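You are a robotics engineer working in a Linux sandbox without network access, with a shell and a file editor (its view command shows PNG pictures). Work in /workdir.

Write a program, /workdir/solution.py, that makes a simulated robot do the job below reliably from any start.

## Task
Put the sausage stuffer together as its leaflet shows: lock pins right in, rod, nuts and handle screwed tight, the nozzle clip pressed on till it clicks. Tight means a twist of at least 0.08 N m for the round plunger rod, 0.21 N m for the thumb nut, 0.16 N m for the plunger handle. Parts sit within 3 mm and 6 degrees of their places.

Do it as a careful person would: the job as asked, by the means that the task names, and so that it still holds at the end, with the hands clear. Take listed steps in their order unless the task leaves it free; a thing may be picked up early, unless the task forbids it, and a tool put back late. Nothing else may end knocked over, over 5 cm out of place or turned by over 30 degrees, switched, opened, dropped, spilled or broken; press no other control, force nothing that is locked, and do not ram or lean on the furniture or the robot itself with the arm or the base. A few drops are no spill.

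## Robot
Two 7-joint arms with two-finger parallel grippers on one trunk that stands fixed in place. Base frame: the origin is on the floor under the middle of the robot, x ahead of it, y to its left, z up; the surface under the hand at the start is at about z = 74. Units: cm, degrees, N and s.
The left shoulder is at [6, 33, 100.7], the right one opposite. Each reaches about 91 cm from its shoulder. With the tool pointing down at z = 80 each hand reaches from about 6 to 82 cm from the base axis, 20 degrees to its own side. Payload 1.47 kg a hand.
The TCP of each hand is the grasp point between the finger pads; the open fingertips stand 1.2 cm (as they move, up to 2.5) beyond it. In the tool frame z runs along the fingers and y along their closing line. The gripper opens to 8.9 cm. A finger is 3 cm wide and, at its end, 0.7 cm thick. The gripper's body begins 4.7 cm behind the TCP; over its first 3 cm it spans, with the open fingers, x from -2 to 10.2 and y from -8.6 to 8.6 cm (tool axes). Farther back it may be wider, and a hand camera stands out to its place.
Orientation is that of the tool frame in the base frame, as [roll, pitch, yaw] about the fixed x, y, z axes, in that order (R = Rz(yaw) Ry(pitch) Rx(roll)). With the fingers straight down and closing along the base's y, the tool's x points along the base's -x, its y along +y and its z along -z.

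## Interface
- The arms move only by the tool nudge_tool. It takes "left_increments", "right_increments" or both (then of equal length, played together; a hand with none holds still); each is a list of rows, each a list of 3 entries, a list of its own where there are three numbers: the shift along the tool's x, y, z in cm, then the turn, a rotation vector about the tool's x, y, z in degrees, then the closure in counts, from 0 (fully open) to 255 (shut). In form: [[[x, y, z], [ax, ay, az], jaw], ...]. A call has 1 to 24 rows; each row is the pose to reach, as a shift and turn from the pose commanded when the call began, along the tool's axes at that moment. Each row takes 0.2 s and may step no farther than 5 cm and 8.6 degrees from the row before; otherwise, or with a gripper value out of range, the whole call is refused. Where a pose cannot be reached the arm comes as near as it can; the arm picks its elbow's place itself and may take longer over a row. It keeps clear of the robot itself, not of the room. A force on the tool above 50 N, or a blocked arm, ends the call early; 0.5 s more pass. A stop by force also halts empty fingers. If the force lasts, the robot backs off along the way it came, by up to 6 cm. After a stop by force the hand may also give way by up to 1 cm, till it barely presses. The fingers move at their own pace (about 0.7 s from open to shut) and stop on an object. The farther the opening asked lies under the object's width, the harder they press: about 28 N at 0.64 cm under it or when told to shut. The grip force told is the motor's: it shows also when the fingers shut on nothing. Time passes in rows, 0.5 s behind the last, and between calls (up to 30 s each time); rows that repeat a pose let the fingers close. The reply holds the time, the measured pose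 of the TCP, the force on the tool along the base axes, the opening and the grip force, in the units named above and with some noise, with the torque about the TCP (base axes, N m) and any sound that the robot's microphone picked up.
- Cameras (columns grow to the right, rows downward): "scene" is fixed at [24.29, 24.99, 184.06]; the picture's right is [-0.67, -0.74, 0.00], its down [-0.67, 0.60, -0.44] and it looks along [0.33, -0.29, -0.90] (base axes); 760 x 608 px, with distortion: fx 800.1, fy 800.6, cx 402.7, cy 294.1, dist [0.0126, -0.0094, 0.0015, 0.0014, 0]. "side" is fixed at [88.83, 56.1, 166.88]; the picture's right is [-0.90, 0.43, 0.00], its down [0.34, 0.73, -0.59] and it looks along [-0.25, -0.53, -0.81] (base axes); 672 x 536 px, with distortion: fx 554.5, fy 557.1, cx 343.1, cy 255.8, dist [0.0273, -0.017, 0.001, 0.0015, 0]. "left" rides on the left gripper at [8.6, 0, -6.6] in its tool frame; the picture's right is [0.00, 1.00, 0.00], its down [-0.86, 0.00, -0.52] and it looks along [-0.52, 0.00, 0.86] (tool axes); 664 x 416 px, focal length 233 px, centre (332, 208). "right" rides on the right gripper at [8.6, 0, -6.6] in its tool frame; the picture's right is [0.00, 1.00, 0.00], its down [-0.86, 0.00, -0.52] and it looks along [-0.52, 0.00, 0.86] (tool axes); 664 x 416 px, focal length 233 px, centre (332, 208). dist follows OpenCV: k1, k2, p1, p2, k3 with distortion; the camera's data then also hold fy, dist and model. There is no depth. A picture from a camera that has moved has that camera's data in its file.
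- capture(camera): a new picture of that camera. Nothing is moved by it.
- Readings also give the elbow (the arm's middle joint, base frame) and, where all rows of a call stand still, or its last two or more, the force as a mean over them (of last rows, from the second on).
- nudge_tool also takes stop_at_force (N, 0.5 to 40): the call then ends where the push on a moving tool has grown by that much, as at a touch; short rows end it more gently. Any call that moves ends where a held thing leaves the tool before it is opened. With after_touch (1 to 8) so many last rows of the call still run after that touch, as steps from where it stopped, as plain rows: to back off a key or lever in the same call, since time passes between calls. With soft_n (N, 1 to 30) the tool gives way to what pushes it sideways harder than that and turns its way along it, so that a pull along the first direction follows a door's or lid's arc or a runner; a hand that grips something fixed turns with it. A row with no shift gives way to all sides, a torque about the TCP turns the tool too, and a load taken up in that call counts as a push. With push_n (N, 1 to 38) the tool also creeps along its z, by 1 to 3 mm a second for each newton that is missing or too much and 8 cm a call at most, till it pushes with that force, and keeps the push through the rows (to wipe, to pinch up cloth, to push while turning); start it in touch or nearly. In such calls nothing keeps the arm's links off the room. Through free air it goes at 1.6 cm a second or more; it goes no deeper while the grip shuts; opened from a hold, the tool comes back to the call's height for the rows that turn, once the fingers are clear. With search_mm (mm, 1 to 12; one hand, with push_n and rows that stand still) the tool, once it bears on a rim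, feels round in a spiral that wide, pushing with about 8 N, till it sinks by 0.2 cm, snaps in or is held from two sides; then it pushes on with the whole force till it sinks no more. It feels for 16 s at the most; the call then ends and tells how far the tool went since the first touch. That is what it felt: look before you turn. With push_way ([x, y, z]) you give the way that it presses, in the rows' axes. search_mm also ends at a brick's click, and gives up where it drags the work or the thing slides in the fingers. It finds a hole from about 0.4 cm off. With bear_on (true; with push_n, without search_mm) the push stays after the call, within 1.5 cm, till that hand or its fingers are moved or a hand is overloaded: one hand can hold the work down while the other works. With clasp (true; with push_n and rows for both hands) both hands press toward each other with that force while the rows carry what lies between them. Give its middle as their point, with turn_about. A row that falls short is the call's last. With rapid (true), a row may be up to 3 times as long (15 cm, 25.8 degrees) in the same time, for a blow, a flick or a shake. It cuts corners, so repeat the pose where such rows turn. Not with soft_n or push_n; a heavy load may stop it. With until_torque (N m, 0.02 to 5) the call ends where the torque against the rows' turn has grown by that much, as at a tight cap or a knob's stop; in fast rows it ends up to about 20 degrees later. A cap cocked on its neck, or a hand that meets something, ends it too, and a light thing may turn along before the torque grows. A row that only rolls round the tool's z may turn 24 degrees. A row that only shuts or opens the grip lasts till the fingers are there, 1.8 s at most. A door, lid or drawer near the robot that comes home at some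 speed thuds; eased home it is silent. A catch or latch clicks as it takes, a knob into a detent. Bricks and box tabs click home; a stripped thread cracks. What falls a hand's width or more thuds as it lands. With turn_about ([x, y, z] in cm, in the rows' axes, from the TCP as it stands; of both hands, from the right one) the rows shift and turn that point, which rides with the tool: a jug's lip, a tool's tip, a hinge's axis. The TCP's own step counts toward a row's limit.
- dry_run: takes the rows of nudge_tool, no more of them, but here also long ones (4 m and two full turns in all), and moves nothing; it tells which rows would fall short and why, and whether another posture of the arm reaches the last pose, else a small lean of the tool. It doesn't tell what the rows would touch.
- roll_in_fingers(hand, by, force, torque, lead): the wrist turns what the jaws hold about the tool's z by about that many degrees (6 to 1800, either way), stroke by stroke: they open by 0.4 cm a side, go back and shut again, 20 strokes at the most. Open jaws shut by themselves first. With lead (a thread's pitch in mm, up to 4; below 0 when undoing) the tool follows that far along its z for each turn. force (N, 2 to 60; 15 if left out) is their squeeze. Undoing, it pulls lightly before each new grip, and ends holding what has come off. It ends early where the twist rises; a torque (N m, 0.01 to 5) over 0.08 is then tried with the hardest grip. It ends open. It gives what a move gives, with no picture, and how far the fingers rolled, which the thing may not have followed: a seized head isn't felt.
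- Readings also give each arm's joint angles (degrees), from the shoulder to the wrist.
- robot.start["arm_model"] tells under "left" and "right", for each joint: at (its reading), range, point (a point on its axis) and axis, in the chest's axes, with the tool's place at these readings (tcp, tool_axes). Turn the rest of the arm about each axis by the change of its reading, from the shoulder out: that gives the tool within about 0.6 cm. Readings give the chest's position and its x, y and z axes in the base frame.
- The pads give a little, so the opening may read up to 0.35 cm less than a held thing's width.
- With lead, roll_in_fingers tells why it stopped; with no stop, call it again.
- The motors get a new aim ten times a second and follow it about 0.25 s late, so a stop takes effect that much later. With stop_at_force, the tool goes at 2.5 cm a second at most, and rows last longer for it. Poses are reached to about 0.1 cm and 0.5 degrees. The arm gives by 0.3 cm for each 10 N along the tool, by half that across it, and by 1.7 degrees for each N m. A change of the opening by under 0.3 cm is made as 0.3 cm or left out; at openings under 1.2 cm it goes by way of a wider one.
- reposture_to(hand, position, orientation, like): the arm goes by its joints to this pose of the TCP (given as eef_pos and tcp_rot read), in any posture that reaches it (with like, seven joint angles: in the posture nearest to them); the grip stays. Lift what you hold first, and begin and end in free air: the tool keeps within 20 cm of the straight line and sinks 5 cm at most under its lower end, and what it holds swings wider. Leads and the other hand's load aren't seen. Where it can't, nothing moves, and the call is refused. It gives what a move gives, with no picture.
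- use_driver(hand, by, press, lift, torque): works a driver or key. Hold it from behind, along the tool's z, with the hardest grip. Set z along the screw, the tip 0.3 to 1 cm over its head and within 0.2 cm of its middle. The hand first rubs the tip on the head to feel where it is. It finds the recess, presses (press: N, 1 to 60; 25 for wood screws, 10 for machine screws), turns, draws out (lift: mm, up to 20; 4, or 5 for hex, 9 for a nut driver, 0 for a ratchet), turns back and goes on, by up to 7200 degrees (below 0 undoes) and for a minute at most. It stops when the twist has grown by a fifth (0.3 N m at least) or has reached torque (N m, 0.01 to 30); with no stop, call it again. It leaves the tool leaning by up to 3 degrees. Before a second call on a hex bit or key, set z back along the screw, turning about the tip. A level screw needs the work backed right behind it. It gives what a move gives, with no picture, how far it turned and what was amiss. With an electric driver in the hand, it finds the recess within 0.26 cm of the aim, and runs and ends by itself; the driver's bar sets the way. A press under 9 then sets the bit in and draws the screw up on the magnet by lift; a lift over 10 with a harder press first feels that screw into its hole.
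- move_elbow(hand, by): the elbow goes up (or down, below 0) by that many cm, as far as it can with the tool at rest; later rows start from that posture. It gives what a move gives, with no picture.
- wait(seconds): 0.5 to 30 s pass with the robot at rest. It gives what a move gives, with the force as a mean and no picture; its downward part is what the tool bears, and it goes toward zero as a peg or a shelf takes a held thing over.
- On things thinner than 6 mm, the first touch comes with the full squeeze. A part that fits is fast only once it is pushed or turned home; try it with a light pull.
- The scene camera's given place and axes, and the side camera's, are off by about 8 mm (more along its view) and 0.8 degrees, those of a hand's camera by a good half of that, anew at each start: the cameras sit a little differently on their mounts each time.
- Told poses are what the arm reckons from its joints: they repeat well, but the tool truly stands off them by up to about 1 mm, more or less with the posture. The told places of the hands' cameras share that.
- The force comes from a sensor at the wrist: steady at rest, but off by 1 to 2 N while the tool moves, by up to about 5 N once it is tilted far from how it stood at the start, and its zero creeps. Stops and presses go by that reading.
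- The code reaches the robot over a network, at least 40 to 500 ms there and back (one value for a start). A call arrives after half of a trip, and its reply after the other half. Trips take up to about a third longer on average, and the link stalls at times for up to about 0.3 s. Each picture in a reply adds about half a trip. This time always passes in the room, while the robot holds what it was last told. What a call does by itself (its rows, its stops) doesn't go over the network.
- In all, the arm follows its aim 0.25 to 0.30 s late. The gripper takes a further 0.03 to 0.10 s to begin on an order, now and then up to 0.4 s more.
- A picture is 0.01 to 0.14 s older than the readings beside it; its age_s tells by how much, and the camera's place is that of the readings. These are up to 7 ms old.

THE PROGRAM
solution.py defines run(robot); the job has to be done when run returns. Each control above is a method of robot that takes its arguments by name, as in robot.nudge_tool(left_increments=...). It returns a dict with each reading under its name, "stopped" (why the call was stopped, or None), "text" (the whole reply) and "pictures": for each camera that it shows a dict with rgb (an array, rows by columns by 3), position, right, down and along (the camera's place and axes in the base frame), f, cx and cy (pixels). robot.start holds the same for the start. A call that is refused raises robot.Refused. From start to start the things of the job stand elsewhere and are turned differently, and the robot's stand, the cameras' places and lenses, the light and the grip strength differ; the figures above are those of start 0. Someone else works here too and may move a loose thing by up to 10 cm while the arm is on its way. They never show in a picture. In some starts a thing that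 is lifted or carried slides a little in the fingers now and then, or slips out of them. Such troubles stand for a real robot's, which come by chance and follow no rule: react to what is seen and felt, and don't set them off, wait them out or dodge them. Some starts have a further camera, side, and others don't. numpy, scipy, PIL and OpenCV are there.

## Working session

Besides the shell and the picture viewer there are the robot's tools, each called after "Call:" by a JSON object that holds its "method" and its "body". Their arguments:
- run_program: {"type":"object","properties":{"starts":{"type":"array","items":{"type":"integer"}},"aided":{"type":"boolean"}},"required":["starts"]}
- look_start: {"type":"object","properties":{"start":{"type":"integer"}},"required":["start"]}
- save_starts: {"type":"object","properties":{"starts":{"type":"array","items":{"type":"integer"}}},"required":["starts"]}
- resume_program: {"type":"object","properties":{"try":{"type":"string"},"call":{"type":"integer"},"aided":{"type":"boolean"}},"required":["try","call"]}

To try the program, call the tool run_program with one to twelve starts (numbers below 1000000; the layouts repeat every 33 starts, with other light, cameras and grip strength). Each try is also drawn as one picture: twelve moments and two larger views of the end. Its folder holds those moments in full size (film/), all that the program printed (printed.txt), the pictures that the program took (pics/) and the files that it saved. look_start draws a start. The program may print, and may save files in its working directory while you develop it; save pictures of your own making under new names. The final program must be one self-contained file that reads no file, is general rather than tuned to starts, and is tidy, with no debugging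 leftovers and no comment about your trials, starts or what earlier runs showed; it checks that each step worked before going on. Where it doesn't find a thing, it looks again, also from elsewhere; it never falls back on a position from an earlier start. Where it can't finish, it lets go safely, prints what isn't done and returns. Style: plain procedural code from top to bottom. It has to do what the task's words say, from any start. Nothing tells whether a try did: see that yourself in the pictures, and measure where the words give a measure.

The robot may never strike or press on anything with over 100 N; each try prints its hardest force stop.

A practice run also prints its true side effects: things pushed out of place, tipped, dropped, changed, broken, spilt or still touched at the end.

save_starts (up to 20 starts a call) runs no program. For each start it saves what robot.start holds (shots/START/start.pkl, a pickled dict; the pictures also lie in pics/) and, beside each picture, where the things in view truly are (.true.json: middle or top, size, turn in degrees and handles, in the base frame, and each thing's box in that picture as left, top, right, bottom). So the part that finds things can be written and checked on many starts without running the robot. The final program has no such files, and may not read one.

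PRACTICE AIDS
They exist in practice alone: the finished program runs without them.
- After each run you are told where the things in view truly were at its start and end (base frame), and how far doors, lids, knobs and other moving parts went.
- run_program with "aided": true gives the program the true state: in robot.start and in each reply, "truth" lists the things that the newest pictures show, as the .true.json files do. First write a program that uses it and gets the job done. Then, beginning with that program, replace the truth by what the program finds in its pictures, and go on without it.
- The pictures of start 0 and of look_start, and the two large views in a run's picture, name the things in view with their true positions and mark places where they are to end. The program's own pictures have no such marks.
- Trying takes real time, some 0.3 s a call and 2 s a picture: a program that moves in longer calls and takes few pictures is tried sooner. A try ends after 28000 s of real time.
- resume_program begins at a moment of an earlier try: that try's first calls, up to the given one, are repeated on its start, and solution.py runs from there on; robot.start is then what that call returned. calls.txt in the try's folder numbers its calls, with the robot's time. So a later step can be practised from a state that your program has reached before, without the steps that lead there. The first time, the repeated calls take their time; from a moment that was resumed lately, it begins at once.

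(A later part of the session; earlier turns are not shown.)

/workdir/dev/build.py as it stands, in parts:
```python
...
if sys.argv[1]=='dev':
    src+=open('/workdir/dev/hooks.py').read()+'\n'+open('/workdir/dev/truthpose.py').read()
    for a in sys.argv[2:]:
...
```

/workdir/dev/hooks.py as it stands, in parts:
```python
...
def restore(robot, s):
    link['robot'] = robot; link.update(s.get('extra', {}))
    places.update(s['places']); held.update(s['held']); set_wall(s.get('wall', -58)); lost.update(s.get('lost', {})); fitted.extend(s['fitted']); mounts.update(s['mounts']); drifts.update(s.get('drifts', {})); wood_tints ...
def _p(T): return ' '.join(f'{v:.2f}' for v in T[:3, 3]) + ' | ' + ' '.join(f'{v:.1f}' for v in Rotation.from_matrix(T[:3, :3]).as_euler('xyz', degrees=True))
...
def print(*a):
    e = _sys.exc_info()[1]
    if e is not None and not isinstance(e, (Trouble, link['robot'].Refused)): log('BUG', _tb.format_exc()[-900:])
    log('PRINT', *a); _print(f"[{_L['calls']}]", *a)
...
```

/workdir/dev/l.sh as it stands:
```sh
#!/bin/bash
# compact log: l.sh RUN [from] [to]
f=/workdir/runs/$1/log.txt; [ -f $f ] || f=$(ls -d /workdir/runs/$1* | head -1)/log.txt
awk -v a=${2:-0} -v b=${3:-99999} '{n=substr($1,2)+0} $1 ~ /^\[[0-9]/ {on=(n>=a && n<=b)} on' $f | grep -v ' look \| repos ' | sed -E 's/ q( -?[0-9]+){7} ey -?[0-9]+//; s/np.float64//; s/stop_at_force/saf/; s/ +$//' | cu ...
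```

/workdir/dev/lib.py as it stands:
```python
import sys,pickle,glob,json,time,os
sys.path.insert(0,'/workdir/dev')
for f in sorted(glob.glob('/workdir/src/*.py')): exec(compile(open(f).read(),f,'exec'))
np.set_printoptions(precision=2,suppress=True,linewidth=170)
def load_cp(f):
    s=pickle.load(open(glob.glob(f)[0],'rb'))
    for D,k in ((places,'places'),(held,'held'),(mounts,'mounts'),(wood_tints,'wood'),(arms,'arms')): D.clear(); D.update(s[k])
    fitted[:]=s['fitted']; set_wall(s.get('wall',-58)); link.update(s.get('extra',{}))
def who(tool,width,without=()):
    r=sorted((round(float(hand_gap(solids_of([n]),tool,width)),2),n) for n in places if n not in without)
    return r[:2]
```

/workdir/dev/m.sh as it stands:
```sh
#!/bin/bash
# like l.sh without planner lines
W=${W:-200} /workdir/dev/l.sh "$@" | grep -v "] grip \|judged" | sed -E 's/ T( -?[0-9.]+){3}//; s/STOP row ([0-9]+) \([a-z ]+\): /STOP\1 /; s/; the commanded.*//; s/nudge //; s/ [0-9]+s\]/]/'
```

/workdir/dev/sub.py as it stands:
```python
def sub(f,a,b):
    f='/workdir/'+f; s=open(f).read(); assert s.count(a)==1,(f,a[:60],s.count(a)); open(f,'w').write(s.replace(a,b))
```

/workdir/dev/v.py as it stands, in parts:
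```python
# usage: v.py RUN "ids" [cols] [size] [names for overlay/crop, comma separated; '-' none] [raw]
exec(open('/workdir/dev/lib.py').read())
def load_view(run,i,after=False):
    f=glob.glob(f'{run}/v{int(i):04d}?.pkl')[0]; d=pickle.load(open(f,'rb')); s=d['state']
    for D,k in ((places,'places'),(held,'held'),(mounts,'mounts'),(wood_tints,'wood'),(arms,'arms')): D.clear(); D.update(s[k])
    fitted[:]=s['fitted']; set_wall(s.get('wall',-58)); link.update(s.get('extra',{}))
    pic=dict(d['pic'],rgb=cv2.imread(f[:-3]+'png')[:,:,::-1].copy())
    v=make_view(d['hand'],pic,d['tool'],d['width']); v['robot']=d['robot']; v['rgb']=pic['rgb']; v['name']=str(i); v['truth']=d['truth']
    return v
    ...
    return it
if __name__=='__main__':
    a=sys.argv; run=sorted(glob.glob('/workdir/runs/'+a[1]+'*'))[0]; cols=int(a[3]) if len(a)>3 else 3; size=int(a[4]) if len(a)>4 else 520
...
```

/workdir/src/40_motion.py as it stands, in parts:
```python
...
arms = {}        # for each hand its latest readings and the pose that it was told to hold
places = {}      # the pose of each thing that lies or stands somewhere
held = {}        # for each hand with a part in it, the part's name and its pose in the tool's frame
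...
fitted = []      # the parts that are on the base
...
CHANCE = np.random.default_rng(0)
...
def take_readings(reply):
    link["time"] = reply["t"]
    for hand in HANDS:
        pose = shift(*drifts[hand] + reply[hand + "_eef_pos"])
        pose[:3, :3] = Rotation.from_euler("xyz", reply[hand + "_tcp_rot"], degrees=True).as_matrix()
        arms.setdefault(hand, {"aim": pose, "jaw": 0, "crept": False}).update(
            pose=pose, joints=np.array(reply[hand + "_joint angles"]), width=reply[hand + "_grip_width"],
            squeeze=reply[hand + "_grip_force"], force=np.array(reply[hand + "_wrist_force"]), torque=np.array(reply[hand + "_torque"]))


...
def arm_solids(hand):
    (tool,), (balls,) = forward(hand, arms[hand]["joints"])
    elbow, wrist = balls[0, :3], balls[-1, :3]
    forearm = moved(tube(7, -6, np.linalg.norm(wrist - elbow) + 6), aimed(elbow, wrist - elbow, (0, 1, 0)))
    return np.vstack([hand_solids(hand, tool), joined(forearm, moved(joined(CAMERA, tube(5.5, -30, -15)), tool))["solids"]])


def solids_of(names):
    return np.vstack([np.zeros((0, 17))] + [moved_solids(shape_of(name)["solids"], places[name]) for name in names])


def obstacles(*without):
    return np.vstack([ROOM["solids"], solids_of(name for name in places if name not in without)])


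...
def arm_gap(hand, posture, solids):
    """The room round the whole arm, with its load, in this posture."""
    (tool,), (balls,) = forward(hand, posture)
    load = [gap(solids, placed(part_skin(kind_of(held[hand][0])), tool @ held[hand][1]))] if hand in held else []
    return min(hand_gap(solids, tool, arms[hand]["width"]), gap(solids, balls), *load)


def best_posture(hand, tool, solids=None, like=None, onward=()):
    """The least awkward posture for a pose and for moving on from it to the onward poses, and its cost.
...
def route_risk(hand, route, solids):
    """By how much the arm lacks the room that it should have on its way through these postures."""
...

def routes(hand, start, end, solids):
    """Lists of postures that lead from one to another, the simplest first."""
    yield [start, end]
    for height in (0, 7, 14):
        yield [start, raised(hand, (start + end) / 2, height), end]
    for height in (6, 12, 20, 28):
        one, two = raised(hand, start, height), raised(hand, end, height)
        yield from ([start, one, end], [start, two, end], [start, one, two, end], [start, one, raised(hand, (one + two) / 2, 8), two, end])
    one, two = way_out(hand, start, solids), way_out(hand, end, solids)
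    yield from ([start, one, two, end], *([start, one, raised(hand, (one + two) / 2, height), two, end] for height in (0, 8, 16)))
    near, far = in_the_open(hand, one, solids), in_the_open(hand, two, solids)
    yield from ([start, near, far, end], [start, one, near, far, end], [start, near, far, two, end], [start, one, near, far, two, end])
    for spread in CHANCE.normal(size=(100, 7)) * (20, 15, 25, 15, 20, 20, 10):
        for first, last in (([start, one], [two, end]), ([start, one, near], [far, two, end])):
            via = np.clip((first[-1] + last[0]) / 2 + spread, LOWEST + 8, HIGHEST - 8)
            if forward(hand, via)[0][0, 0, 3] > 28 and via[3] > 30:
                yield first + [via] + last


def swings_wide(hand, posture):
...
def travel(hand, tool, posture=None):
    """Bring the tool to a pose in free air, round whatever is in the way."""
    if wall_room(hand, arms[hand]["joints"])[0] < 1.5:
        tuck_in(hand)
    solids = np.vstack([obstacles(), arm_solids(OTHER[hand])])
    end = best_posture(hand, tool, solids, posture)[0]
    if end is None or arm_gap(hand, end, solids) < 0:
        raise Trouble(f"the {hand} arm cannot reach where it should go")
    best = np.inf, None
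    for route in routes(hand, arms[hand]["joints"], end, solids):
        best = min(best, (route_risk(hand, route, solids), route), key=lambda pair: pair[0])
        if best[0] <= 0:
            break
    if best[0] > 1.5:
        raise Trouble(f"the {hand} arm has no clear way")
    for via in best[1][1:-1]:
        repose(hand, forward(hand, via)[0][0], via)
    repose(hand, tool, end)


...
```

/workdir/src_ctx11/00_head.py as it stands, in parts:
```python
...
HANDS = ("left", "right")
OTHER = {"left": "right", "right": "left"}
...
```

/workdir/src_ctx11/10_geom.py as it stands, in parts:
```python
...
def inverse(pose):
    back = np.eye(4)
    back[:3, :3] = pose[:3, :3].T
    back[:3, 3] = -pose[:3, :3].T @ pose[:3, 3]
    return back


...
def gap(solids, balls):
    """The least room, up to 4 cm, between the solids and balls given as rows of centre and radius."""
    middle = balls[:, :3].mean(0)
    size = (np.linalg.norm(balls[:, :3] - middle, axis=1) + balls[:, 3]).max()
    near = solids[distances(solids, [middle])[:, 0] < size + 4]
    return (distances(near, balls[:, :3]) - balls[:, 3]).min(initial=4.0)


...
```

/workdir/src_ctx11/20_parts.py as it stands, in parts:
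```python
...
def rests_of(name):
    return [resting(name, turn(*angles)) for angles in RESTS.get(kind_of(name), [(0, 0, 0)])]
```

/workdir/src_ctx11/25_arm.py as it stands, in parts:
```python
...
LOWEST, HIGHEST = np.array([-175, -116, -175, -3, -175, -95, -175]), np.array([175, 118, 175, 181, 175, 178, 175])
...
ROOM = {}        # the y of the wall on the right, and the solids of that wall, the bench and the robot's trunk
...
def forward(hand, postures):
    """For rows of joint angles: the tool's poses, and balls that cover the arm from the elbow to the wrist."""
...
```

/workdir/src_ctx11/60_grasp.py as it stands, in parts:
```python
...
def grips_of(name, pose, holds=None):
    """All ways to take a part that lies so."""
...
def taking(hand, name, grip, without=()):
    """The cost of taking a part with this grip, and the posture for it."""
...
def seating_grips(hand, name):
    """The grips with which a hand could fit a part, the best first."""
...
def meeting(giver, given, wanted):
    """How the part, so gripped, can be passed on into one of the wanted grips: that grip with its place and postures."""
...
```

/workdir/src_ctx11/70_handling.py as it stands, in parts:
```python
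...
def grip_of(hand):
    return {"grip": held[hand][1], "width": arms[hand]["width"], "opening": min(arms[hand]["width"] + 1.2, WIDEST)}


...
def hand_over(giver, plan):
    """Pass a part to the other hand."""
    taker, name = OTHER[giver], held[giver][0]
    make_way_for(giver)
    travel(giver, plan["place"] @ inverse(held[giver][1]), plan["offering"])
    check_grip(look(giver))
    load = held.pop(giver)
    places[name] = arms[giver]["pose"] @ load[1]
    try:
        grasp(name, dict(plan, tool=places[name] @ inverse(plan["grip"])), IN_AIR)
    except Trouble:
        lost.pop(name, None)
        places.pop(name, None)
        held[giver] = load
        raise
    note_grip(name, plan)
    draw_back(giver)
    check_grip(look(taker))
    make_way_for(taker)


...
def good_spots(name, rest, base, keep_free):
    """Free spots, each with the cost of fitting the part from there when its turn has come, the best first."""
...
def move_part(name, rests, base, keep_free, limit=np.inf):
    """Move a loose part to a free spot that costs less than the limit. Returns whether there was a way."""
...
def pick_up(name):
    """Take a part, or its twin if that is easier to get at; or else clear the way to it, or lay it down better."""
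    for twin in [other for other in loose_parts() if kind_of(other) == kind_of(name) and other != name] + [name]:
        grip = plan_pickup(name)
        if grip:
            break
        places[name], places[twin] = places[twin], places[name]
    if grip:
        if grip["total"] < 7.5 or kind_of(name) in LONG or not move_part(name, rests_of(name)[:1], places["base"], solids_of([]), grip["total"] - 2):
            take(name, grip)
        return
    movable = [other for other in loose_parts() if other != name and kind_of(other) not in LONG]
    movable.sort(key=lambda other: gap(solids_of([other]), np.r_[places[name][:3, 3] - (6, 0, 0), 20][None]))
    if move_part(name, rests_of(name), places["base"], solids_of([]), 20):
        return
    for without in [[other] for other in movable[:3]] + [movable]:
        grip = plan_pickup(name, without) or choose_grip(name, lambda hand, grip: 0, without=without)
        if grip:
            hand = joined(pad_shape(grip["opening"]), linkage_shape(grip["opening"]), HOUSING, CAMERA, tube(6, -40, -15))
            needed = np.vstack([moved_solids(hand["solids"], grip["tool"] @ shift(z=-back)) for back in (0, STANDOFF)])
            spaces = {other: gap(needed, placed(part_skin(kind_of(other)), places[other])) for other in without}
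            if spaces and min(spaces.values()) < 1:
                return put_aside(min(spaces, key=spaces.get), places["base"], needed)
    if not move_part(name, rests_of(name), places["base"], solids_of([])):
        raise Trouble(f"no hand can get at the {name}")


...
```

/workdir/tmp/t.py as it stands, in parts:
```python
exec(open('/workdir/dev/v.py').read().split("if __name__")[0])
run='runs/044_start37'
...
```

View /workdir/tmp/a.png

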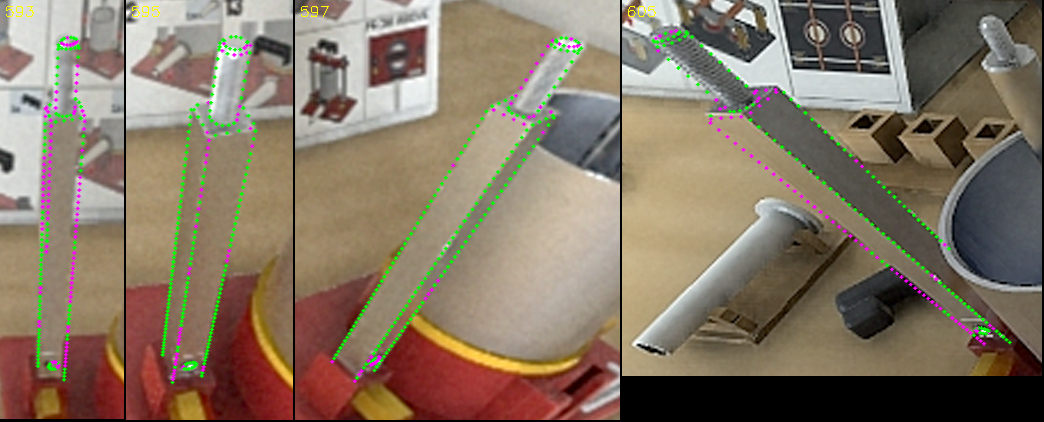

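```bash
cd /workdir && cat > tmp/e.py <<'E'
exec(open('/workdir/dev/sub.py').read())
sub('src/40_motion.py','''{"aim": pose, "jaw": 0, "crept": False}''','''{"aim": pose, "jaw": 0, "crept": False, "came": []}''')
sub('src/40_motion.py','''    for spread in CHANCE.normal(''','''    came = arms[hand]["came"]
    yield from ([start, *came[first:last], *via, end] for first in (0, 1) for last in range(first + 1, len(came) + 1) for via in ([], [two]))
    for spread in CHANCE.normal(''')
sub('src/40_motion.py','''    """Lists of postures that lead from one to another, the simplest first."""''','''    """Lists of postures that lead from one to another: the simplest first, then back the way the arm came, then by chance."""''')
sub('src/40_motion.py','''    for via in best[1][1:-1]:
''','''    arms[hand]["came"] = best[1][::-1]
    for via in best[1][1:-1]:
''')
sub('src/70_handling.py','''move_part(name, rests_of(name)[:1], places["base"]''','''move_part(name, rests_of(name), places["base"]''')
sub('dev/hooks.py',"""[a.setdefault('crept',False) for a in arms.values()];""","""[(a.setdefault('crept',False), a.setdefault('came',[])) for a in arms.values()];""")
sub('dev/lib.py',"""    fitted[:]=s['fitted'];""","""    [a.setdefault('came',[]) for a in arms.values()]; fitted[:]=s['fitted'];""")
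E
python3 tmp/e.py; cat > tmp/t46.py <<'E'
exec(open('/workdir/dev/v.py').read().split("if __name__")[0])
v=load_view('/workdir/runs/044_start46',634)
hand='right'; name='handle'
arms[hand]['came']=[np.array(q,float) for q in ([37,91,81,78,-144,106,110],[23,24,39,108,-67,90,54],[-7,-40,14,138,9,81,2])]
solids = np.vstack([obstacles(), arm_solids(OTHER[hand])])
plan = meeting(hand, grip_of(hand), seating_grips(OTHER[hand], name))
tool=plan["place"] @ inverse(held[hand][1]); posture=plan['offering']
end=best_posture(hand,tool,solids,posture)[0]
for i,r in enumerate(routes(hand,arms[hand]['joints'],end,solids)):
    k=route_risk(hand,r,solids)
    if 27<i<40 or k<2.5: print(i,len(r),round(k,2), [tuple(np.round(forward(hand,q)[0][0,:3,3]).astype(int).tolist()) for q in r[1:-1]])
load_cp('runs/044_start46/cp_handle.pkl')
def take(name,grip): print('TAKE',grip['hand'],grip['total'],grip['tool'][:3,3],grip['tool'][:3,2])
def put_down(hand,spots): print('PUT',[(s[:3,3].round(0),s[:3,2].round(1)) for s in spots])
t=time.time(); pick_up('handle'); print(time.time()-t)
E
python3 tmp/t46.py
```

```text
28 3 3.16 [(39, 30, 79)]
29 4 3.28 [(39, 30, 79), (51, -3, 108)]
30 4 3.08 [(39, 30, 79), (48, -4, 94)]
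31 5 3.08 [(39, 30, 79), (48, -4, 94), (51, -3, 108)]
32 5 3.08 [(39, 30, 79), (48, -4, 94), (34, -27, 104)]
33 6 3.08 [(39, 30, 79), (48, -4, 94), (34, -27, 104), (51, -3, 108)]
34 3 3.13 [(48, -4, 94)]
35 4 3.13 [(48, -4, 94), (51, -3, 108)]
36 4 3.13 [(48, -4, 94), (34, -27, 104)]
37 5 3.13 [(48, -4, 94), (34, -27, 104), (51, -3, 108)]
38 5 3.44 [(43, 21, 85), (42, 1, 86), (51, -3, 108)]
39 7 3.71 [(43, 21, 85), (46, 21, 100), (32, 4, 92), (38, -3, 100), (51, -3, 108)]
TAKE right 13.066393973232252 [43.29 30.13 76.71] [ 0.87  0.01 -0.5 ]
21.761638879776
```

```bash
cd /workdir && cat > tmp/t46.py <<'E'
exec(open('/workdir/dev/v.py').read().split("if __name__")[0])
v=load_view('/workdir/runs/044_start46',634)
hand='right'; name='handle'
came=[np.array(q,float) for q in ([37,91,81,78,-144,106,110],[23,24,39,108,-67,90,54],[-7,-40,14,138,9,81,2])]
for load in (1,0):
  if not load: held.clear()
  for q in np.linspace(came[0],came[1],14):
    print(forward(hand,q)[0][0,:3,3].round(1), round(arm_gap(hand,q,ROOM['solids']),1), round(arm_gap(hand,q,solids_of(places)),1), round(arm_gap(hand,q,arm_solids('left')),1), round(gap(ROOM['solids'],forward(hand,q)[1][0]),1))
load_cp('runs/044_start46/cp_handle.pkl')
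print({n:places[n][:3,3].round(0).tolist() for n in places if n not in fitted})
for rest in rests_of(name):
    r=good_spots(name,rest,places['base'],solids_of([])); print([(round(c,1),s[:2,3].tolist(),s[:3,2].round(1).tolist()) for c,s in r[:5]])
for h in HANDS:
    print(h,[(round(g['cost']+taking(h,name,g)[0],1),g['tool'][:3,2].round(1).tolist(),g['width']) for g in grips_of(name,places[name]) if taking(h,name,g)[0]<20])
E
python3 tmp/t46.py
```

```text
[38.9 30.  79.4] 2.6 4.0 4.0 4.0
[39.1 29.4 80.9] 3.8 4.0 4.0 3.8
[39.6 28.3 82.1] 3.5 4.0 4.0 3.5
[40.2 26.9 83.2] 3.3 4.0 4.0 3.3
[41.  25.  84.2] 3.3 4.0 3.9 3.3
[42.  22.8 85.2] 3.5 4.0 3.9 3.5
[43.1 20.3 86.1] 3.9 3.4 3.3 3.9
[44.3 17.4 87. ] 4.0 2.0 2.6 4.0
[45.4 14.3 88.1] 4.0 -0.1 2.6 4.0
[46.5 10.9 89.2] 4.0 -0.1 3.4 4.0
[47.4  7.3 90.3] 4.0 -0.1 3.2 4.0
[48.   3.7 91.6] 4.0 -0.5 3.0 4.0
[48.4 -0.1 92.9] 4.0 2.7 4.0 4.0
[48.5 -3.7 94.1] 4.0 3.5 4.0 4.0
[38.9 30.  79.4] 2.8 4.0 4.0 4.0
[39.1 29.4 80.9] 3.8 4.0 4.0 3.8
[39.6 28.3 82.1] 3.5 4.0 4.0 3.5
[40.2 26.9 83.2] 3.3 4.0 4.0 3.3
[41.  25.  84.2] 3.3 4.0 3.9 3.3
[42.  22.8 85.2] 3.5 4.0 3.9 3.5
[43.1 20.3 86.1] 3.9 4.0 3.3 3.9
[44.3 17.4 87. ] 4.0 4.0 2.6 4.0
[45.4 14.3 88.1] 4.0 3.9 2.6 4.0
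[46.5 10.9 89.2] 4.0 2.3 3.4 4.0
[47.4  7.3 90.3] 4.0 2.5 3.2 4.0
[48.   3.7 91.6] 4.0 3.5 3.0 4.0
[48.4 -0.1 92.9] 4.0 3.3 4.0 4.0
[48.5 -3.7 94.1] 4.0 3.5 4.0 4.0
{'leaflet 1': [79.0, 59.0, 74.0], 'leaflet 2': [80.0, 9.0, 74.0], 'rack': [72.0, 29.0, 74.0], 'nozzle': [67.0, 44.0, 77.0], 'rails': [48.0, -13.0, 74.0], 'cradle': [67.0, 44.0, 74.0], 'handle': [48.0, 29.0, 75.0], 'clip': [60.0, 30.0, 75.0], 'base': [56.0, 10.0, 74.0]}
[(np.float64(0.5), [42.0, 24.0], [0.0, 0.0, 1.0]), (np.float64(0.5), [42.0, 24.0], [0.0, 0.0, 1.0]), (np.float64(0.6), [48.0, 30.0], [0.0, 0.0, 1.0]), (np.float64(0.6), [48.0, 30.0], [0.0, 0.0, 1.0]), (np.float64(0.6), [39.0, 21.0], [0.0, 0.0, 1.0])]
[(np.float64(27.9), [39.0, 22.37], [-0.0, -1.0, 0.0]), (np.float64(28.3), [39.423353282293675, 19.697052572675638], [-0.3, 1.0, 0.0]), (np.float64(30.1), [34.89164671770632, 18.80526579564069], [0.8, -0.6, 0.0]), (np.float64(30.2), [45.423353282293675, 25.697052572675638], [-0.3, 1.0, 0.0]), (np.float64(30.3), [37.30294742732436, 17.57664671770632], [-1.0, 0.3, 0.0])]
[(np.float64(26.6), [36.0, 18.0], [-0.0, 0.0, -1.0]), (np.float64(27.5), [39.0, 21.0], [0.0, 0.0, -1.0]), (np.float64(27.5), [39.0, 21.0], [-0.0, 0.0, -1.0]), (np.float64(28.4), [42.0, 24.0], [0.0, 0.0, -1.0]), (np.float64(28.4), [42.0, 24.0], [-0.0, 0.0, -1.0])]
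left [(np.float64(2.7), [-0.7, -0.0, -0.7], 3.14), (np.float64(2.4), [-0.5, -0.0, -0.9], 3.14), (np.float64(0.8), [-0.5, -0.0, -0.9], 3.14), (np.float64(2.3), [-0.3, -0.0, -1.0], 3.14), (np.float64(0.1), [-0.3, -0.0, -1.0], 3.14), (np.float64(2.9), [-0.0, 0.0, -1.0], 3.14), (np.float64(0.0), [-0.0, 0.0, -1.0], 3.14), (np.float64(2.9), [0.3, 0.0, -1.0], 3.14), (np.float64(0.2), [0.3, 0.0, -1.0], 3.14), (np.float64(2.4), [0.5, 0.0, -0.9], 3.14), (np.float64(1.4), [0.5, 0.0, -0.9], 3.14), (np.float64(4.5), [0.7, 0.0, -0.7], 3.14), (np.float64(8.5), [0.9, 0.0, -0.5], 3.14), (np.float64(4.1), [-0.9, -0.0, -0.5], 3.14), (np.float64(3.2), [-0.7, -0.0, -0.7], 3.14), (np.float64(3.0), [-0.5, -0.0, -0.9], 3.14), (np.float64(1.1), [-0.5, -0.0, -0.9], 3.14), (np.float64(3.4), [-0.3, -0.0, -1.0], 3.14), (np.float64(0.6), [-0.3, -0.0, -1.0], 3.14), (np.float64(3.6), [-0.0, 0.0, -1.0], 3.14), (np.float64(1.3), [-0.0, 0.0, -1.0], 3.14), (np.float64(3.5), [0.3, 0.0, -1.0], 3.14), (np.float64(1.0), [0.3, 0.0, -1.0], 3.14), (np.float64(3.4), [0.5, 0.0, -0.9], 3.14), (np.float64(3.5), [0.5, 0.0, -0.9], 3.14), (np.float64(9.3), [0.7, 0.0, -0.7], 3.14), (np.float64(3.5), [-0.7, -0.0, -0.7], 3.14), (np.float64(2.8), [-0.5, -0.0, -0.9], 3.14), (np.float64(1.1), [-0.5, -0.0, -0.9], 3.14), (np.float64(2.5), [-0.3, -0.0, -1.0], 3.14), (np.float64(0.6), [-0.3, -0.0, -1.0], 3.14), (np.float64(2.7), [-0.0, 0.0, -1.0], 3.14), (np.float64(0.5), [-0.0, 0.0, -1.0], 3.14), (np.float64(3.2), [0.3, 0.0, -1.0], 3.14), (np.float64(0.6), [0.3, 0.0, -1.0], 3.14), (np.float64(1.8), [0.5, 0.0, -0.9], 3.14), (np.float64(1.3), [0.5, 0.0, -0.9], 3.14), (np.float64(2.4), [0.7, 0.0, -0.7], 3.14), (np.float64(5.2), [0.9, 0.0, -0.5], 3.14)]
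right [(np.float64(11.1), [0.9, 0.0, -0.5], 3.14)]
```

```bash
cd /workdir && cat > tmp/e.py <<'E'
exec(open('/workdir/dev/sub.py').read())
sub('src/70_handling.py','''or not move_part(name, rests_of(name), places["base"]''','''or not move_part(name, rests_of(name)[:1], places["base"]''')
sub('src/40_motion.py',''', "crept": False, "came": []}''',''', "crept": False}''')
sub('src/40_motion.py','''    arms[hand]["came"] = best[1][::-1]
''','')
sub('src/40_motion.py','''    """Lists of postures that lead from one to another: the simplest first, then back the way the arm came, then by chance."""''','''    """Lists of postures that lead from one to another, the simplest first."""''')
sub('src/40_motion.py','''    came = arms[hand]["came"]
    yield from ([start, *came[first:last], *via, end] for first in (0, 1) for last in range(first + 1, len(came) + 1) for via in ([], [two]))
''','')
sub('src/40_motion.py','''                yield first + [via] + last
''','''                yield first + [via] + last
    yield from grown_routes(hand, start, end, solids)
''')
sub('src/40_motion.py','''def routes(hand, start, end, solids):''','''def grown_routes(hand, start, end, solids):
    """For an arm that is shut in: trees of clear ways grow from both ends, and each new twig is joined to the other tree."""
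    trees = [[start]], [[end]]
    for count in range(3000):
        own, other = trees[count % 2], trees[1 - count % 2]
        target = np.clip(start + CHANCE.random() * (end - start) + CHANCE.normal(0, 22, 7), LOWEST + 8, HIGHEST - 8)
        twig = min(own, key=lambda way: np.linalg.norm(way[-1] - target))
        via = twig[-1] + (target - twig[-1]) * min(1, CHANCE.uniform(10, 35) / np.linalg.norm(target - twig[-1]))
        if via[3] > 30 and arm_gap(hand, via, solids) > 2 and route_risk(hand, [twig[-1], via], solids) <= 0:
            own.append(twig + [via])
            rest = min(other, key=lambda way: np.linalg.norm(way[-1] - via))
            if route_risk(hand, [via, rest[-1]], solids) <= 0:
                yield rest + own[-1][::-1] if count % 2 else own[-1] + rest[::-1]


def routes(hand, start, end, solids):''')
sub('dev/hooks.py',"""[(a.setdefault('crept',False), a.setdefault('came',[])) for a in arms.values()];""","""[a.setdefault('crept',False) for a in arms.values()];""")
E
python3 tmp/e.py; cat > tmp/t46.py <<'E'
exec(open('/workdir/dev/v.py').read().split("if __name__")[0])
v=load_view('/workdir/runs/044_start46',634)
hand='right'; name='handle'
solids = np.vstack([obstacles(), arm_solids(OTHER[hand])])
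plan = meeting(hand, grip_of(hand), seating_grips(OTHER[hand], name))
tool=plan["place"] @ inverse(held[hand][1]); posture=plan['offering']
end=best_posture(hand,tool,solids,posture)[0]
for rep in range(3):
  t=time.time()
  for i,r in enumerate(grown_routes(hand,arms[hand]['joints'],end,solids)):
    k=route_risk(hand,r,solids)
    print(i,round(time.time()-t,1),len(r),round(k,2), [tuple(np.round(forward(hand,q)[0][0,:3,3]).astype(int).tolist()) for q in r[1:-1]])
    if i>3: break
  print('end',time.time()-t)
E
python3 tmp/t46.py
```

```text
0 1.2 16 0.43 [(42, 26, 80), (40, 23, 82), (40, 20, 83), (39, 18, 83), (36, 1, 84), (33, -3, 87), (38, -4, 87), (41, -6, 95), (34, -7, 95), (42, -4, 91), (40, -3, 92), (41, -5, 88), (36, 4, 86), (36, 2, 94)]
1 1.3 15 0.43 [(42, 26, 80), (40, 23, 82), (40, 20, 83), (39, 18, 83), (36, 1, 84), (36, -10, 83), (41, -6, 95), (34, -7, 95), (42, -4, 91), (40, -3, 92), (41, -5, 88), (36, 4, 86), (36, 2, 94)]
2 1.4 15 0.43 [(42, 26, 80), (40, 23, 82), (40, 20, 83), (39, 18, 83), (36, 1, 84), (36, -10, 83), (50, -21, 108), (40, 0, 104), (34, 5, 104), (46, -10, 88), (41, -5, 88), (36, 4, 86), (36, 2, 94)]
3 1.5 13 0.43 [(42, 26, 80), (40, 23, 82), (40, 20, 83), (39, 18, 83), (36, 1, 84), (36, -10, 83), (52, -8, 110), (54, -3, 107), (41, -5, 88), (36, 4, 86), (36, 2, 94)]
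4 1.6 10 0.19 [(42, 26, 80), (40, 23, 82), (40, 20, 83), (39, 18, 83), (36, 1, 84), (36, -10, 83), (48, -31, 97), (54, -24, 100)]
end 1.6255369186401367
0 0.7 16 0.47 [(42, 32, 82), (36, 30, 82), (38, 28, 83), (37, 26, 83), (36, 23, 83), (28, -17, 96), (29, -17, 104), (47, -27, 102), (47, -30, 99), (54, -23, 101), (50, -11, 93), (45, -10, 91), (39, -3, 90), (41, -4, 98)]
1 1.1 15 0.79 [(42, 32, 82), (36, 30, 82), (38, 28, 83), (37, 26, 83), (36, 23, 83), (35, 16, 90), (37, 9, 87), (42, -11, 88), (54, -23, 101), (50, -11, 93), (45, -10, 91), (39, -3, 90), (41, -4, 98)]
2 1.2 16 0.79 [(42, 32, 82), (36, 30, 82), (38, 28, 83), (37, 26, 83), (36, 23, 83), (35, 16, 90), (37, 9, 87), (42, -11, 88), (50, -19, 96), (54, -23, 101), (50, -11, 93), (45, -10, 91), (39, -3, 90), (41, -4, 98)]
3 1.3 18 0.79 [(42, 32, 82), (36, 30, 82), (38, 28, 83), (37, 26, 83), (36, 23, 83), (35, 16, 90), (37, 9, 87), (42, -11, 88), (50, -19, 96), (51, -18, 96), (56, -22, 92), (54, -23, 101), (50, -11, 93), (45, -10, 91), (39, -3, 90), (41, -4, 98)]
4 1.4 19 0.79 [(42, 32, 82), (36, 30, 82), (38, 28, 83), (37, 26, 83), (36, 23, 83), (35, 16, 90), (37, 9, 87), (42, -11, 88), (50, -19, 96), (51, -18, 96), (66, -14, 86), (67, -18, 93), (63, -1, 104), (50, -11, 93), (45, -10, 91), (39, -3, 90), (41, -4, 98)]
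end 1.3624050617218018
0 1.3 15 1.05 [(40, 30, 82), (41, 28, 81), (38, 25, 81), (37, 23, 81), (38, 19, 82), (39, 13, 83), (37, 11, 84), (41, 6, 85), (43, 5, 88), (39, 4, 87), (37, 12, 105), (47, 2, 103), (35, 7, 96)]
1 1.4 19 0.61 [(40, 30, 82), (41, 28, 81), (38, 25, 81), (37, 23, 81), (38, 19, 82), (39, 13, 83), (37, 11, 84), (41, 6, 85), (43, 5, 88), (39, 4, 87), (40, -3, 85), (36, 5, 86), (38, 2, 89), (33, 1, 87), (30, 7, 91), (32, 8, 94), (35, 7, 96)]
2 1.5 24 0.11 [(40, 30, 82), (41, 28, 81), (38, 25, 81), (37, 23, 81), (38, 19, 82), (39, 13, 83), (37, 11, 84), (41, 6, 85), (43, 5, 88), (39, 4, 87), (41, -17, 86), (38, -33, 87), (36, -31, 88), (43, -29, 84), (42, -14, 92), (48, -12, 101), (38, 4, 93), (38, 2, 89), (33, 1, 87), (30, 7, 91), (32, 8, 94), (35, 7, 96)]
3 1.7 24 0.11 [(40, 30, 82), (41, 28, 81), (38, 25, 81), (37, 23, 81), (38, 19, 82), (39, 13, 83), (37, 11, 84), (41, 6, 85), (43, 5, 88), (39, 4, 87), (41, -17, 86), (56, -16, 108), (41, -1, 104), (36, -1, 100), (40, 0, 107), (48, -12, 101), (38, 4, 93), (38, 2, 89), (33, 1, 87), (30, 7, 91), (32, 8, 94), (35, 7, 96)]
4 1.8 22 0.48 [(40, 30, 82), (41, 28, 81), (38, 25, 81), (37, 23, 81), (38, 19, 82), (39, 13, 83), (37, 11, 84), (41, 6, 85), (43, 5, 88), (39, 4, 87), (32, -1, 84), (48, -17, 90), (47, -14, 93), (48, -12, 101), (38, 4, 93), (38, 2, 89), (33, 1, 87), (30, 7, 91), (32, 8, 94), (35, 7, 96)]
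end 1.7990398406982422
```

```bash
cd /workdir && cat > tmp/e.py <<'E'
exec(open('/workdir/dev/sub.py').read())
sub('src/40_motion.py','''    yield from grown_routes(hand, start, end, solids)
''','')
sub('src/40_motion.py','''                yield rest + own[-1][::-1] if count % 2 else own[-1] + rest[::-1]
''','''                yield shortened(hand, rest + own[-1][::-1] if count % 2 else own[-1] + rest[::-1], solids)
''')
sub('src/40_motion.py','''def grown_routes(''','''def shortened(hand, route, solids):
    if len(route) < 3:
        return route
    farthest = next((index for index in range(len(route) - 1, 1, -1) if route_risk(hand, [route[0], route[index]], solids) <= 0), 1)
    return route[:1] + shortened(hand, route[farthest:], solids)


def grown_routes(''')
sub('src/40_motion.py','''    if best[0] > 1.5:
''','''    for route in itertools.islice(grown_routes(hand, arms[hand]["joints"], end, solids), 12 * int(best[0] > 1)):
        best = min(best, (route_risk(hand, route, solids), route), key=lambda pair: pair[0])
    if best[0] > 1.5:
''')
E
python3 tmp/e.py; sed -i 's/if i>3: break/if i>10: break/; s/range(3)/range(1)/' tmp/t46.py; python3 tmp/t46.py; dev/m.sh 044_start43 120 135 | cut -c1-200;  dev/m.sh 044_start43 236 290 | grep -v "^\[[0-9]*\] [lr] "| cut -c1-220
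```

```text
0 1.7 4 0.18 [(39, 18, 83), (36, 1, 84)]
1 2.3 4 0.18 [(39, 18, 83), (36, 1, 84)]
2 2.7 4 0.18 [(39, 18, 83), (36, 1, 84)]
3 3.1 4 0.18 [(39, 18, 83), (36, 1, 84)]
4 3.4 4 0.18 [(39, 18, 83), (36, 1, 84)]
5 4.0 4 0.18 [(39, 18, 83), (36, 1, 84)]
6 4.7 4 0.18 [(39, 18, 83), (36, 1, 84)]
7 5.3 4 0.18 [(39, 18, 83), (36, 1, 84)]
8 5.9 4 0.18 [(39, 18, 83), (36, 1, 84)]
9 6.3 4 0.18 [(39, 18, 83), (36, 1, 84)]
10 7.0 4 0.18 [(39, 18, 83), (36, 1, 84)]
11 7.7 4 0.18 [(39, 18, 83), (36, 1, 84)]
end 7.710960626602173
[120] r 1r j194  52.65 -22.79 81.97 | 179.9 0.0 0.1 F 0.0 0.0 0.2 w 2.07 0.1
[121] r 8r j194 {'saf': 8} 52.65 -22.78 77.96 | 179.9 0.0 0.1 F 0.2 -0.2 -0.3 w 2.07 0.0
[122] r 1r j255  52.66 -22.77 77.97 | 179.9 0.0 0.1 F 0.2 -0.1 -0.3 w 0.99 27.4
[123] r 4r j255 {'saf': 12} 52.65 -22.78 79.99 | 180.0 0.0 0.1 F 0.0 -0.4 -0.6 w 0.99 28.0
[124] held seal change -0.03 -0.01 0.04 0.08 -0.33 0.05 share 0.81
[127] held seal change 0.28 0.00 0.04 0.02 -0.09 -0.43 share 0.26
[127] held seal change 0.53 0.01 -0.37 0.10 -9.44 -0.09 share 0.33
[127] PRINT Trouble: the seal has slid in the fingers.
[127] RECOVER (False,) held ['seal'] lost []
[128] r 1r j255 {'saf': 12} 56.95 3.82 88.64 | 179.8 -0.2 179.7 F 0.1 -0.4 0.0 w 1.03 28.0
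[130] held seal change 0.28 0.00 0.03 0.01 0.00 -0.42 share 0.25
[130] held seal change 0.54 0.00 -0.40 0.07 -10.51 -0.10 share 0.34
[130] PRINT Trouble: the seal has slid in the fingers.
[130] RECOVER (True,) held ['seal'] lost []
[131] r 1r j255 {'saf': 12} 56.95 3.83 88.64 | 179.8 -0.2 179.7 F -0.1 -0.4 0.0 w 1.03 28.2
[134] held seal change 0.27 -0.00 0.04 0.03 -0.48 -0.41 share 0.23
[134] held seal change -0.45 0.01 2.07 0.53 0.09 0.12 share 0.36
[238] held rod change -0.00 -0.00 -0.00 -0.02 0.02 0.00 share 0.65
[238] held rod change 0.84 0.00 0.81 0.00 -0.04 -0.00 share 0.67
[243] refit piston 56.97 7.33 81.47 | -0.0 -0.0 -0.1 moved 0.13 -0.09 -0.00 share 0.12
[243] again piston 56.97 7.33 81.47 | -0.0 -0.0 -0.1 share 0.12 [('white piston', [56.9, 7.3, 83.7], 13.0, 0, [81.4, 86.0])]
[243] LOST piston 56.84 7.42 81.47 | -0.0 -0.0 -0.1 [('white piston', [56.9, 7.3, 83.7], 13.0, 0, [81.4, 86.0])]
[243] PRINT Trouble: the piston is not where it was.
[243] RECOVER (False,) held ['rod'] lost ['piston']
[264] find piston NOT FOUND cpu 30
[284] PRINT Trouble: the left arm cannot reach where it should go.
[284] RECOVER (True,) held ['rod'] lost ['piston']
[286] held rod change 0.05 0.01 0.01 -0.16 0.18 0.00 share 0.84
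```

```bash
cd /workdir && dev/m.sh 044_start47 130 255 | grep -v "^\[[0-9]*\] [lr] [0-9]*r j[0-9]*  "| cut -c1-220
```

```text
[131] machine moved -0.08 0.03 -0.04 -0.00 -0.00 -0.05 share 0.92
[131] refit piston 56.79 7.05 81.57 | -0.0 0.2 -2.2 moved 0.04 -0.00 0.09 share 0.75
[131] CHECKPOINT seal
[134] refit seal 52.01 -23.54 75.34 | 0.0 0.0 0.0 moved -0.11 -0.17 0.02 share 0.88
[134] again seal 52.01 -23.54 75.34 | 0.0 0.0 0.0 share 0.88 [('blue seal', [52.2, -23.3, 75.6], -100.0, 0, [75.2, 76.0])]
[136] r 8r j194 {'saf': 8} 55.03 -21.81 78.04 | 180.0 -0.1 120.0 F -0.4 0.0 0.1 w 2.12 0.1
[138] r 4r j255 {'saf': 12} 55.01 -21.83 80.03 | 179.9 -0.1 120.0 F -0.4 -0.2 0.0 w 1.01 28.1
[139] held seal change -0.09 -0.02 -0.12 0.29 0.01 -0.14 share 0.73
[139] held seal change -0.07 -0.01 -0.20 0.01 0.28 -0.00 share 0.71
[141] held seal change -0.00 -0.01 -0.01 0.02 0.10 0.01 share 0.73
[141] held seal change -0.01 -0.02 -0.00 0.00 0.03 0.01 share 0.73
[142] r 3r j255 {'saf': 5} 44.95 -19.16 77.14 | 179.6 0.1 120.0 F -0.5 -0.4 0.0 w 1.01 27.6
[143] r 5r j255 {'saf': 3} 45.00 -19.13 76.90 | 179.5 0.1 120.0 F -0.6 -0.1 0.0 w 1.01 28.5  STOP4 force as was asked
[146] refit seal 42.00 -21.15 74.02 | -0.0 0.0 -0.0 moved 0.00 -0.15 0.02 share 0.86
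[146] again seal 42.00 -21.15 74.02 | -0.0 0.0 -0.0 share 0.86 [('blue seal', [42.1, -20.9, 74.4], -98.0, 0, [74.0, 74.8])]
[149] refit seal 42.09 -21.15 74.04 | -0.0 -0.0 -0.0 moved 0.09 0.00 0.03 share 0.89
[149] again seal 42.09 -21.15 74.04 | -0.0 -0.0 -0.0 share 0.89 [('blue seal', [42.1, -20.9, 74.4], -98.0, 0, [74.0, 74.8])]
[151] r 8r j194 {'saf': 8} 44.53 -18.68 76.75 | 179.9 -0.1 134.8 F -0.6 -0.2 0.2 w 2.12 0.1
[153] r 4r j255 {'saf': 12} 44.59 -18.69 78.75 | 179.9 -0.1 134.8 F -0.4 -0.2 -0.3 w 0.97 28.1
[154] held seal change -0.09 -0.03 -0.18 0.41 -0.11 -0.12 share 0.70
[154] held seal change -0.05 -0.01 -0.30 -0.02 0.33 0.00 share 0.72
[156] held seal change 0.00 -0.01 -0.02 0.03 0.25 0.03 share 0.76
[156] held seal change -0.01 -0.02 -0.01 0.01 0.17 0.01 share 0.77
[157] r 3r j255 {'saf': 5} 44.34 -18.39 77.07 | 179.5 0.2 134.8 F -0.5 -0.1 0.1 w 0.97 27.3
[158] r 5r j255 {'saf': 3} 44.42 -18.38 76.76 | 179.5 0.2 134.8 F -0.5 -0.3 0.5 w 0.97 27.3  STOP4 force as was asked
[161] refit seal 42.03 -21.10 74.02 | -0.0 -0.0 -0.0 moved 0.03 -0.10 0.02 share 0.86
[161] again seal 42.03 -21.10 74.02 | -0.0 -0.0 -0.0 share 0.86 [('blue seal', [42.1, -20.8, 74.4], -94.0, 0, [74.0, 74.8])]
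[164] refit seal 42.09 -21.07 74.05 | -0.0 -0.0 -0.0 moved 0.07 0.03 0.03 share 0.90
[164] again seal 42.09 -21.07 74.05 | -0.0 -0.0 -0.0 share 0.90 [('blue seal', [42.1, -20.8, 74.4], -94.0, 0, [74.0, 74.8])]
[166] r 8r j194 {'saf': 8} 43.84 -18.07 76.75 | 179.7 0.0 150.1 F -0.5 -0.2 0.0 w 2.08 0.1
[168] r 4r j255 {'saf': 12} 43.81 -18.09 78.71 | 179.7 0.0 150.0 F -0.5 0.0 -0.4 w 0.97 27.8
[169] held seal change -0.10 -0.03 -0.18 0.41 -0.24 -0.16 share 0.72
[169] held seal change -0.07 -0.01 -0.32 0.00 0.33 -0.00 share 0.74
[171] held seal change 0.01 -0.01 -0.02 0.04 0.34 0.03 share 0.72
[171] held seal change 0.01 -0.02 -0.02 -0.00 0.33 0.01 share 0.72
[172] r 3r j255 {'saf': 5} 45.35 -19.98 77.06 | 179.6 -0.2 105.0 F -0.6 -0.3 0.1 w 0.97 27.8
[173] r 5r j255 {'saf': 3} 45.40 -19.96 76.75 | 179.6 -0.2 105.0 F -0.5 -0.1 0.3 w 0.97 27.7  STOP4 force as was asked
[176] refit seal 41.94 -21.12 74.02 | -0.0 -0.0 -45.0 moved -0.06 -0.12 0.02 share 0.90
[176] again seal 41.94 -21.12 74.02 | -0.0 -0.0 -45.0 share 0.90 [('blue seal', [42.1, -20.8, 74.4], -136.0, 0, [74.0, 74.8])]
[179] refit seal 41.96 -20.61 74.06 | -0.0 0.0 -45.0 moved 0.02 0.50 0.04 share 0.96
[179] again seal 41.96 -20.61 74.06 | -0.0 0.0 -45.0 share 0.96 [('blue seal', [42.1, -20.8, 74.4], -136.0, 0, [74.0, 74.8])]
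[181] r 8r j194 {'saf': 8} 44.42 -18.16 76.77 | 180.0 -0.3 -44.8 F -0.7 -0.1 0.1 w 2.08 0.0
[183] r 4r j255 {'saf': 12} 44.44 -18.14 78.77 | 180.0 -0.3 -44.8 F -0.7 -0.1 -0.2 w 1.01 28.2
[184] held seal change -0.24 -0.01 -0.02 -0.10 -1.36 0.37 share 0.73
[184] held seal change -0.26 -0.01 -0.03 -0.05 -1.39 0.00 share 0.74
[184] PRINT Trouble: no hand gets a good grip on the seal.
[184] RECOVER (False,) held ['seal'] lost []
[187] held seal change 0.01 -0.00 -0.00 -0.06 -0.19 -0.01 share 0.68
[187] held seal change 0.02 -0.01 -0.01 -0.03 -0.20 0.01 share 0.68
[187] machine moved 0.21 0.07 0.02 0.00 0.00 0.06 share 0.91
[187] top piston 57.05 7.11 off seat 0.08 0.00 share 0.66
[188] r 3r j255 {'saf': 5} 56.67 3.62 86.93 | -179.6 -1.6 178.2 F -0.4 -0.1 0.0 w 1.01 27.9
[189] held seal change 0.01 -0.00 0.00 -0.03 -0.03 0.00 share 0.66
[189] held seal change 0.01 -0.01 -0.00 -0.02 -0.03 0.00 share 0.67
[189] top piston 57.03 7.09 off seat 0.06 -0.02 share 0.64
[190] r 1r j255 {'saf': 5} 56.65 3.61 86.93 | -179.6 -1.6 178.2 F -0.6 0.0 0.0 w 1.01 28.0
[190] lined up seal err 0.03 0.03 0.71 0.21 -0.02 -0.04 [('blue seal', [56.8, 7.1, 84.6], 85.0, 1, [84.1, 85.1])]
[191] r 5r j255 {'saf': 4} 56.68 3.66 86.15 | -179.6 -1.6 178.2 F -0.6 -0.2 0.1 w 1.01 28.5
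[191] inserted seal 0.01 -0.02 -0.07 0.21 -0.02 -0.04
[194] machine moved -0.01 0.00 -0.00 0.00 -0.00 0.02 share 0.91
[194] refit seal 56.98 7.09 82.91 | 4.7 -5.2 -2.3 moved -0.08 -0.03 0.41 share 0.91
[198] l 18r j61 {'saf': 7} 57.10 7.05 85.15 | 180.0 0.0 -50.3 F -0.4 0.0 1.1 w 6.8 0.5  STOP18 force as was asked
[199] pressed, short -0.04
[200] machine moved 0.01 0.09 0.03 -0.00 0.00 -0.12 share 0.86
[200] refit seal 57.01 7.20 82.49 | -0.4 -0.6 -2.2 moved -0.02 0.02 -0.04 share 0.97
[200] CHECKPOINT rod
[204] REFUSED reposture_to it found no way there; nothing moved
[206] REFUSED reposture_to it found no way there; nothing moved
[208] REFUSED reposture_to it found no way there; nothing moved
[209] l 6r j169 {'saf': 10} 38.25 38.46 100.67 | -170.7 -74.2 -6.4 F 0.4 0.0 -0.1 w 3.0 0.0   ["left hand out of reach, approached as far as the arm can: row 6 (row 6: the
[209] PRINT Trouble: the left arm met something on its way.
[209] RECOVER (False,) held [] lost []
[212] refit rod 78.54 30.52 74.80 | -0.0 -0.0 0.3 moved -0.01 -0.05 -0.00 share 0.75
[212] again rod 78.54 30.52 74.80 | -0.0 -0.0 0.3 share 1.00 [('round plunger rod', [78.5, 30.5, 81.1], -90.0, 0, [74.8, 87.5])]
[214] l 8r j169 {'saf': 8} 77.59 30.53 80.59 | -179.9 -75.0 0.2 F 0.3 -0.1 0.0 w 3.0 0.0
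[216] l 9r j255 {'saf': 12} 77.58 30.55 85.11 | -179.9 -74.9 0.1 F 0.2 0.0 -1.1 w 1.36 28.5
[217] held rod change 0.02 -0.01 -0.07 -0.02 -0.19 -0.15 share 0.67
[217] held rod change 0.12 0.00 -0.19 0.01 0.22 0.04 share 0.70
[221] REFUSED reposture_to it found no way there; nothing moved
[223] REFUSED reposture_to it found no way there; nothing moved
[225] REFUSED reposture_to it found no way there; nothing moved
[226] l 4r j255 {'saf': 10} 38.03 30.24 99.81 | 177.5 -73.8 2.2 F 0.5 -0.4 -1.2 w 1.36 28.2   ["left hand out of reach, approached as far as the arm can: row 4 (row 4: the 
[227] REFUSED reposture_to it found no way there; nothing moved
[233] held rod change 0.01 -0.00 -0.03 -0.00 0.16 0.09 share 0.75
[233] held rod change 0.02 0.00 -0.07 0.01 0.15 0.08 share 0.76
[236] refit rod 34.31 7.47 92.36 | -60.7 20.8 -121.9 moved 0.24 -0.00 -0.07 share 0.88
[236] again rod 34.31 7.47 92.36 | -60.7 20.8 -121.9 share 0.88 [('round plunger rod', [38.2, 3.6, 95.3], 180.0, 62, [91.5, 99.0])]
[238] r 8r j169 {'saf': 8} 42.23 0.04 97.93 | 119.4 20.7 -121.8 F -0.4 0.1 0.2 w 3.0 0.1
[242] held rod change -0.03 -0.02 0.00 0.44 -0.27 0.01 share 0.58
[242] held rod change -0.47 -0.02 0.66 0.25 0.43 0.00 share 0.58
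[249] refit piston 57.28 7.10 81.51 | -0.0 0.0 -2.2 moved 0.25 -0.09 -0.01 share 0.29
[249] again piston 57.28 7.10 81.51 | -0.0 0.0 -2.2 share 0.29 [('white piston', [57.0, 7.2, 83.7], 97.0, 0, [81.4, 86.0])]
[249] LOST piston 57.03 7.19 81.52 | -0.0 0.0 -2.2 [('white piston', [57.0, 7.2, 83.7], 97.0, 0, [81.4, 86.0])]
[249] PRINT Trouble: the piston is not where it was.
[249] RECOVER (True,) held ['rod'] lost ['piston']
```

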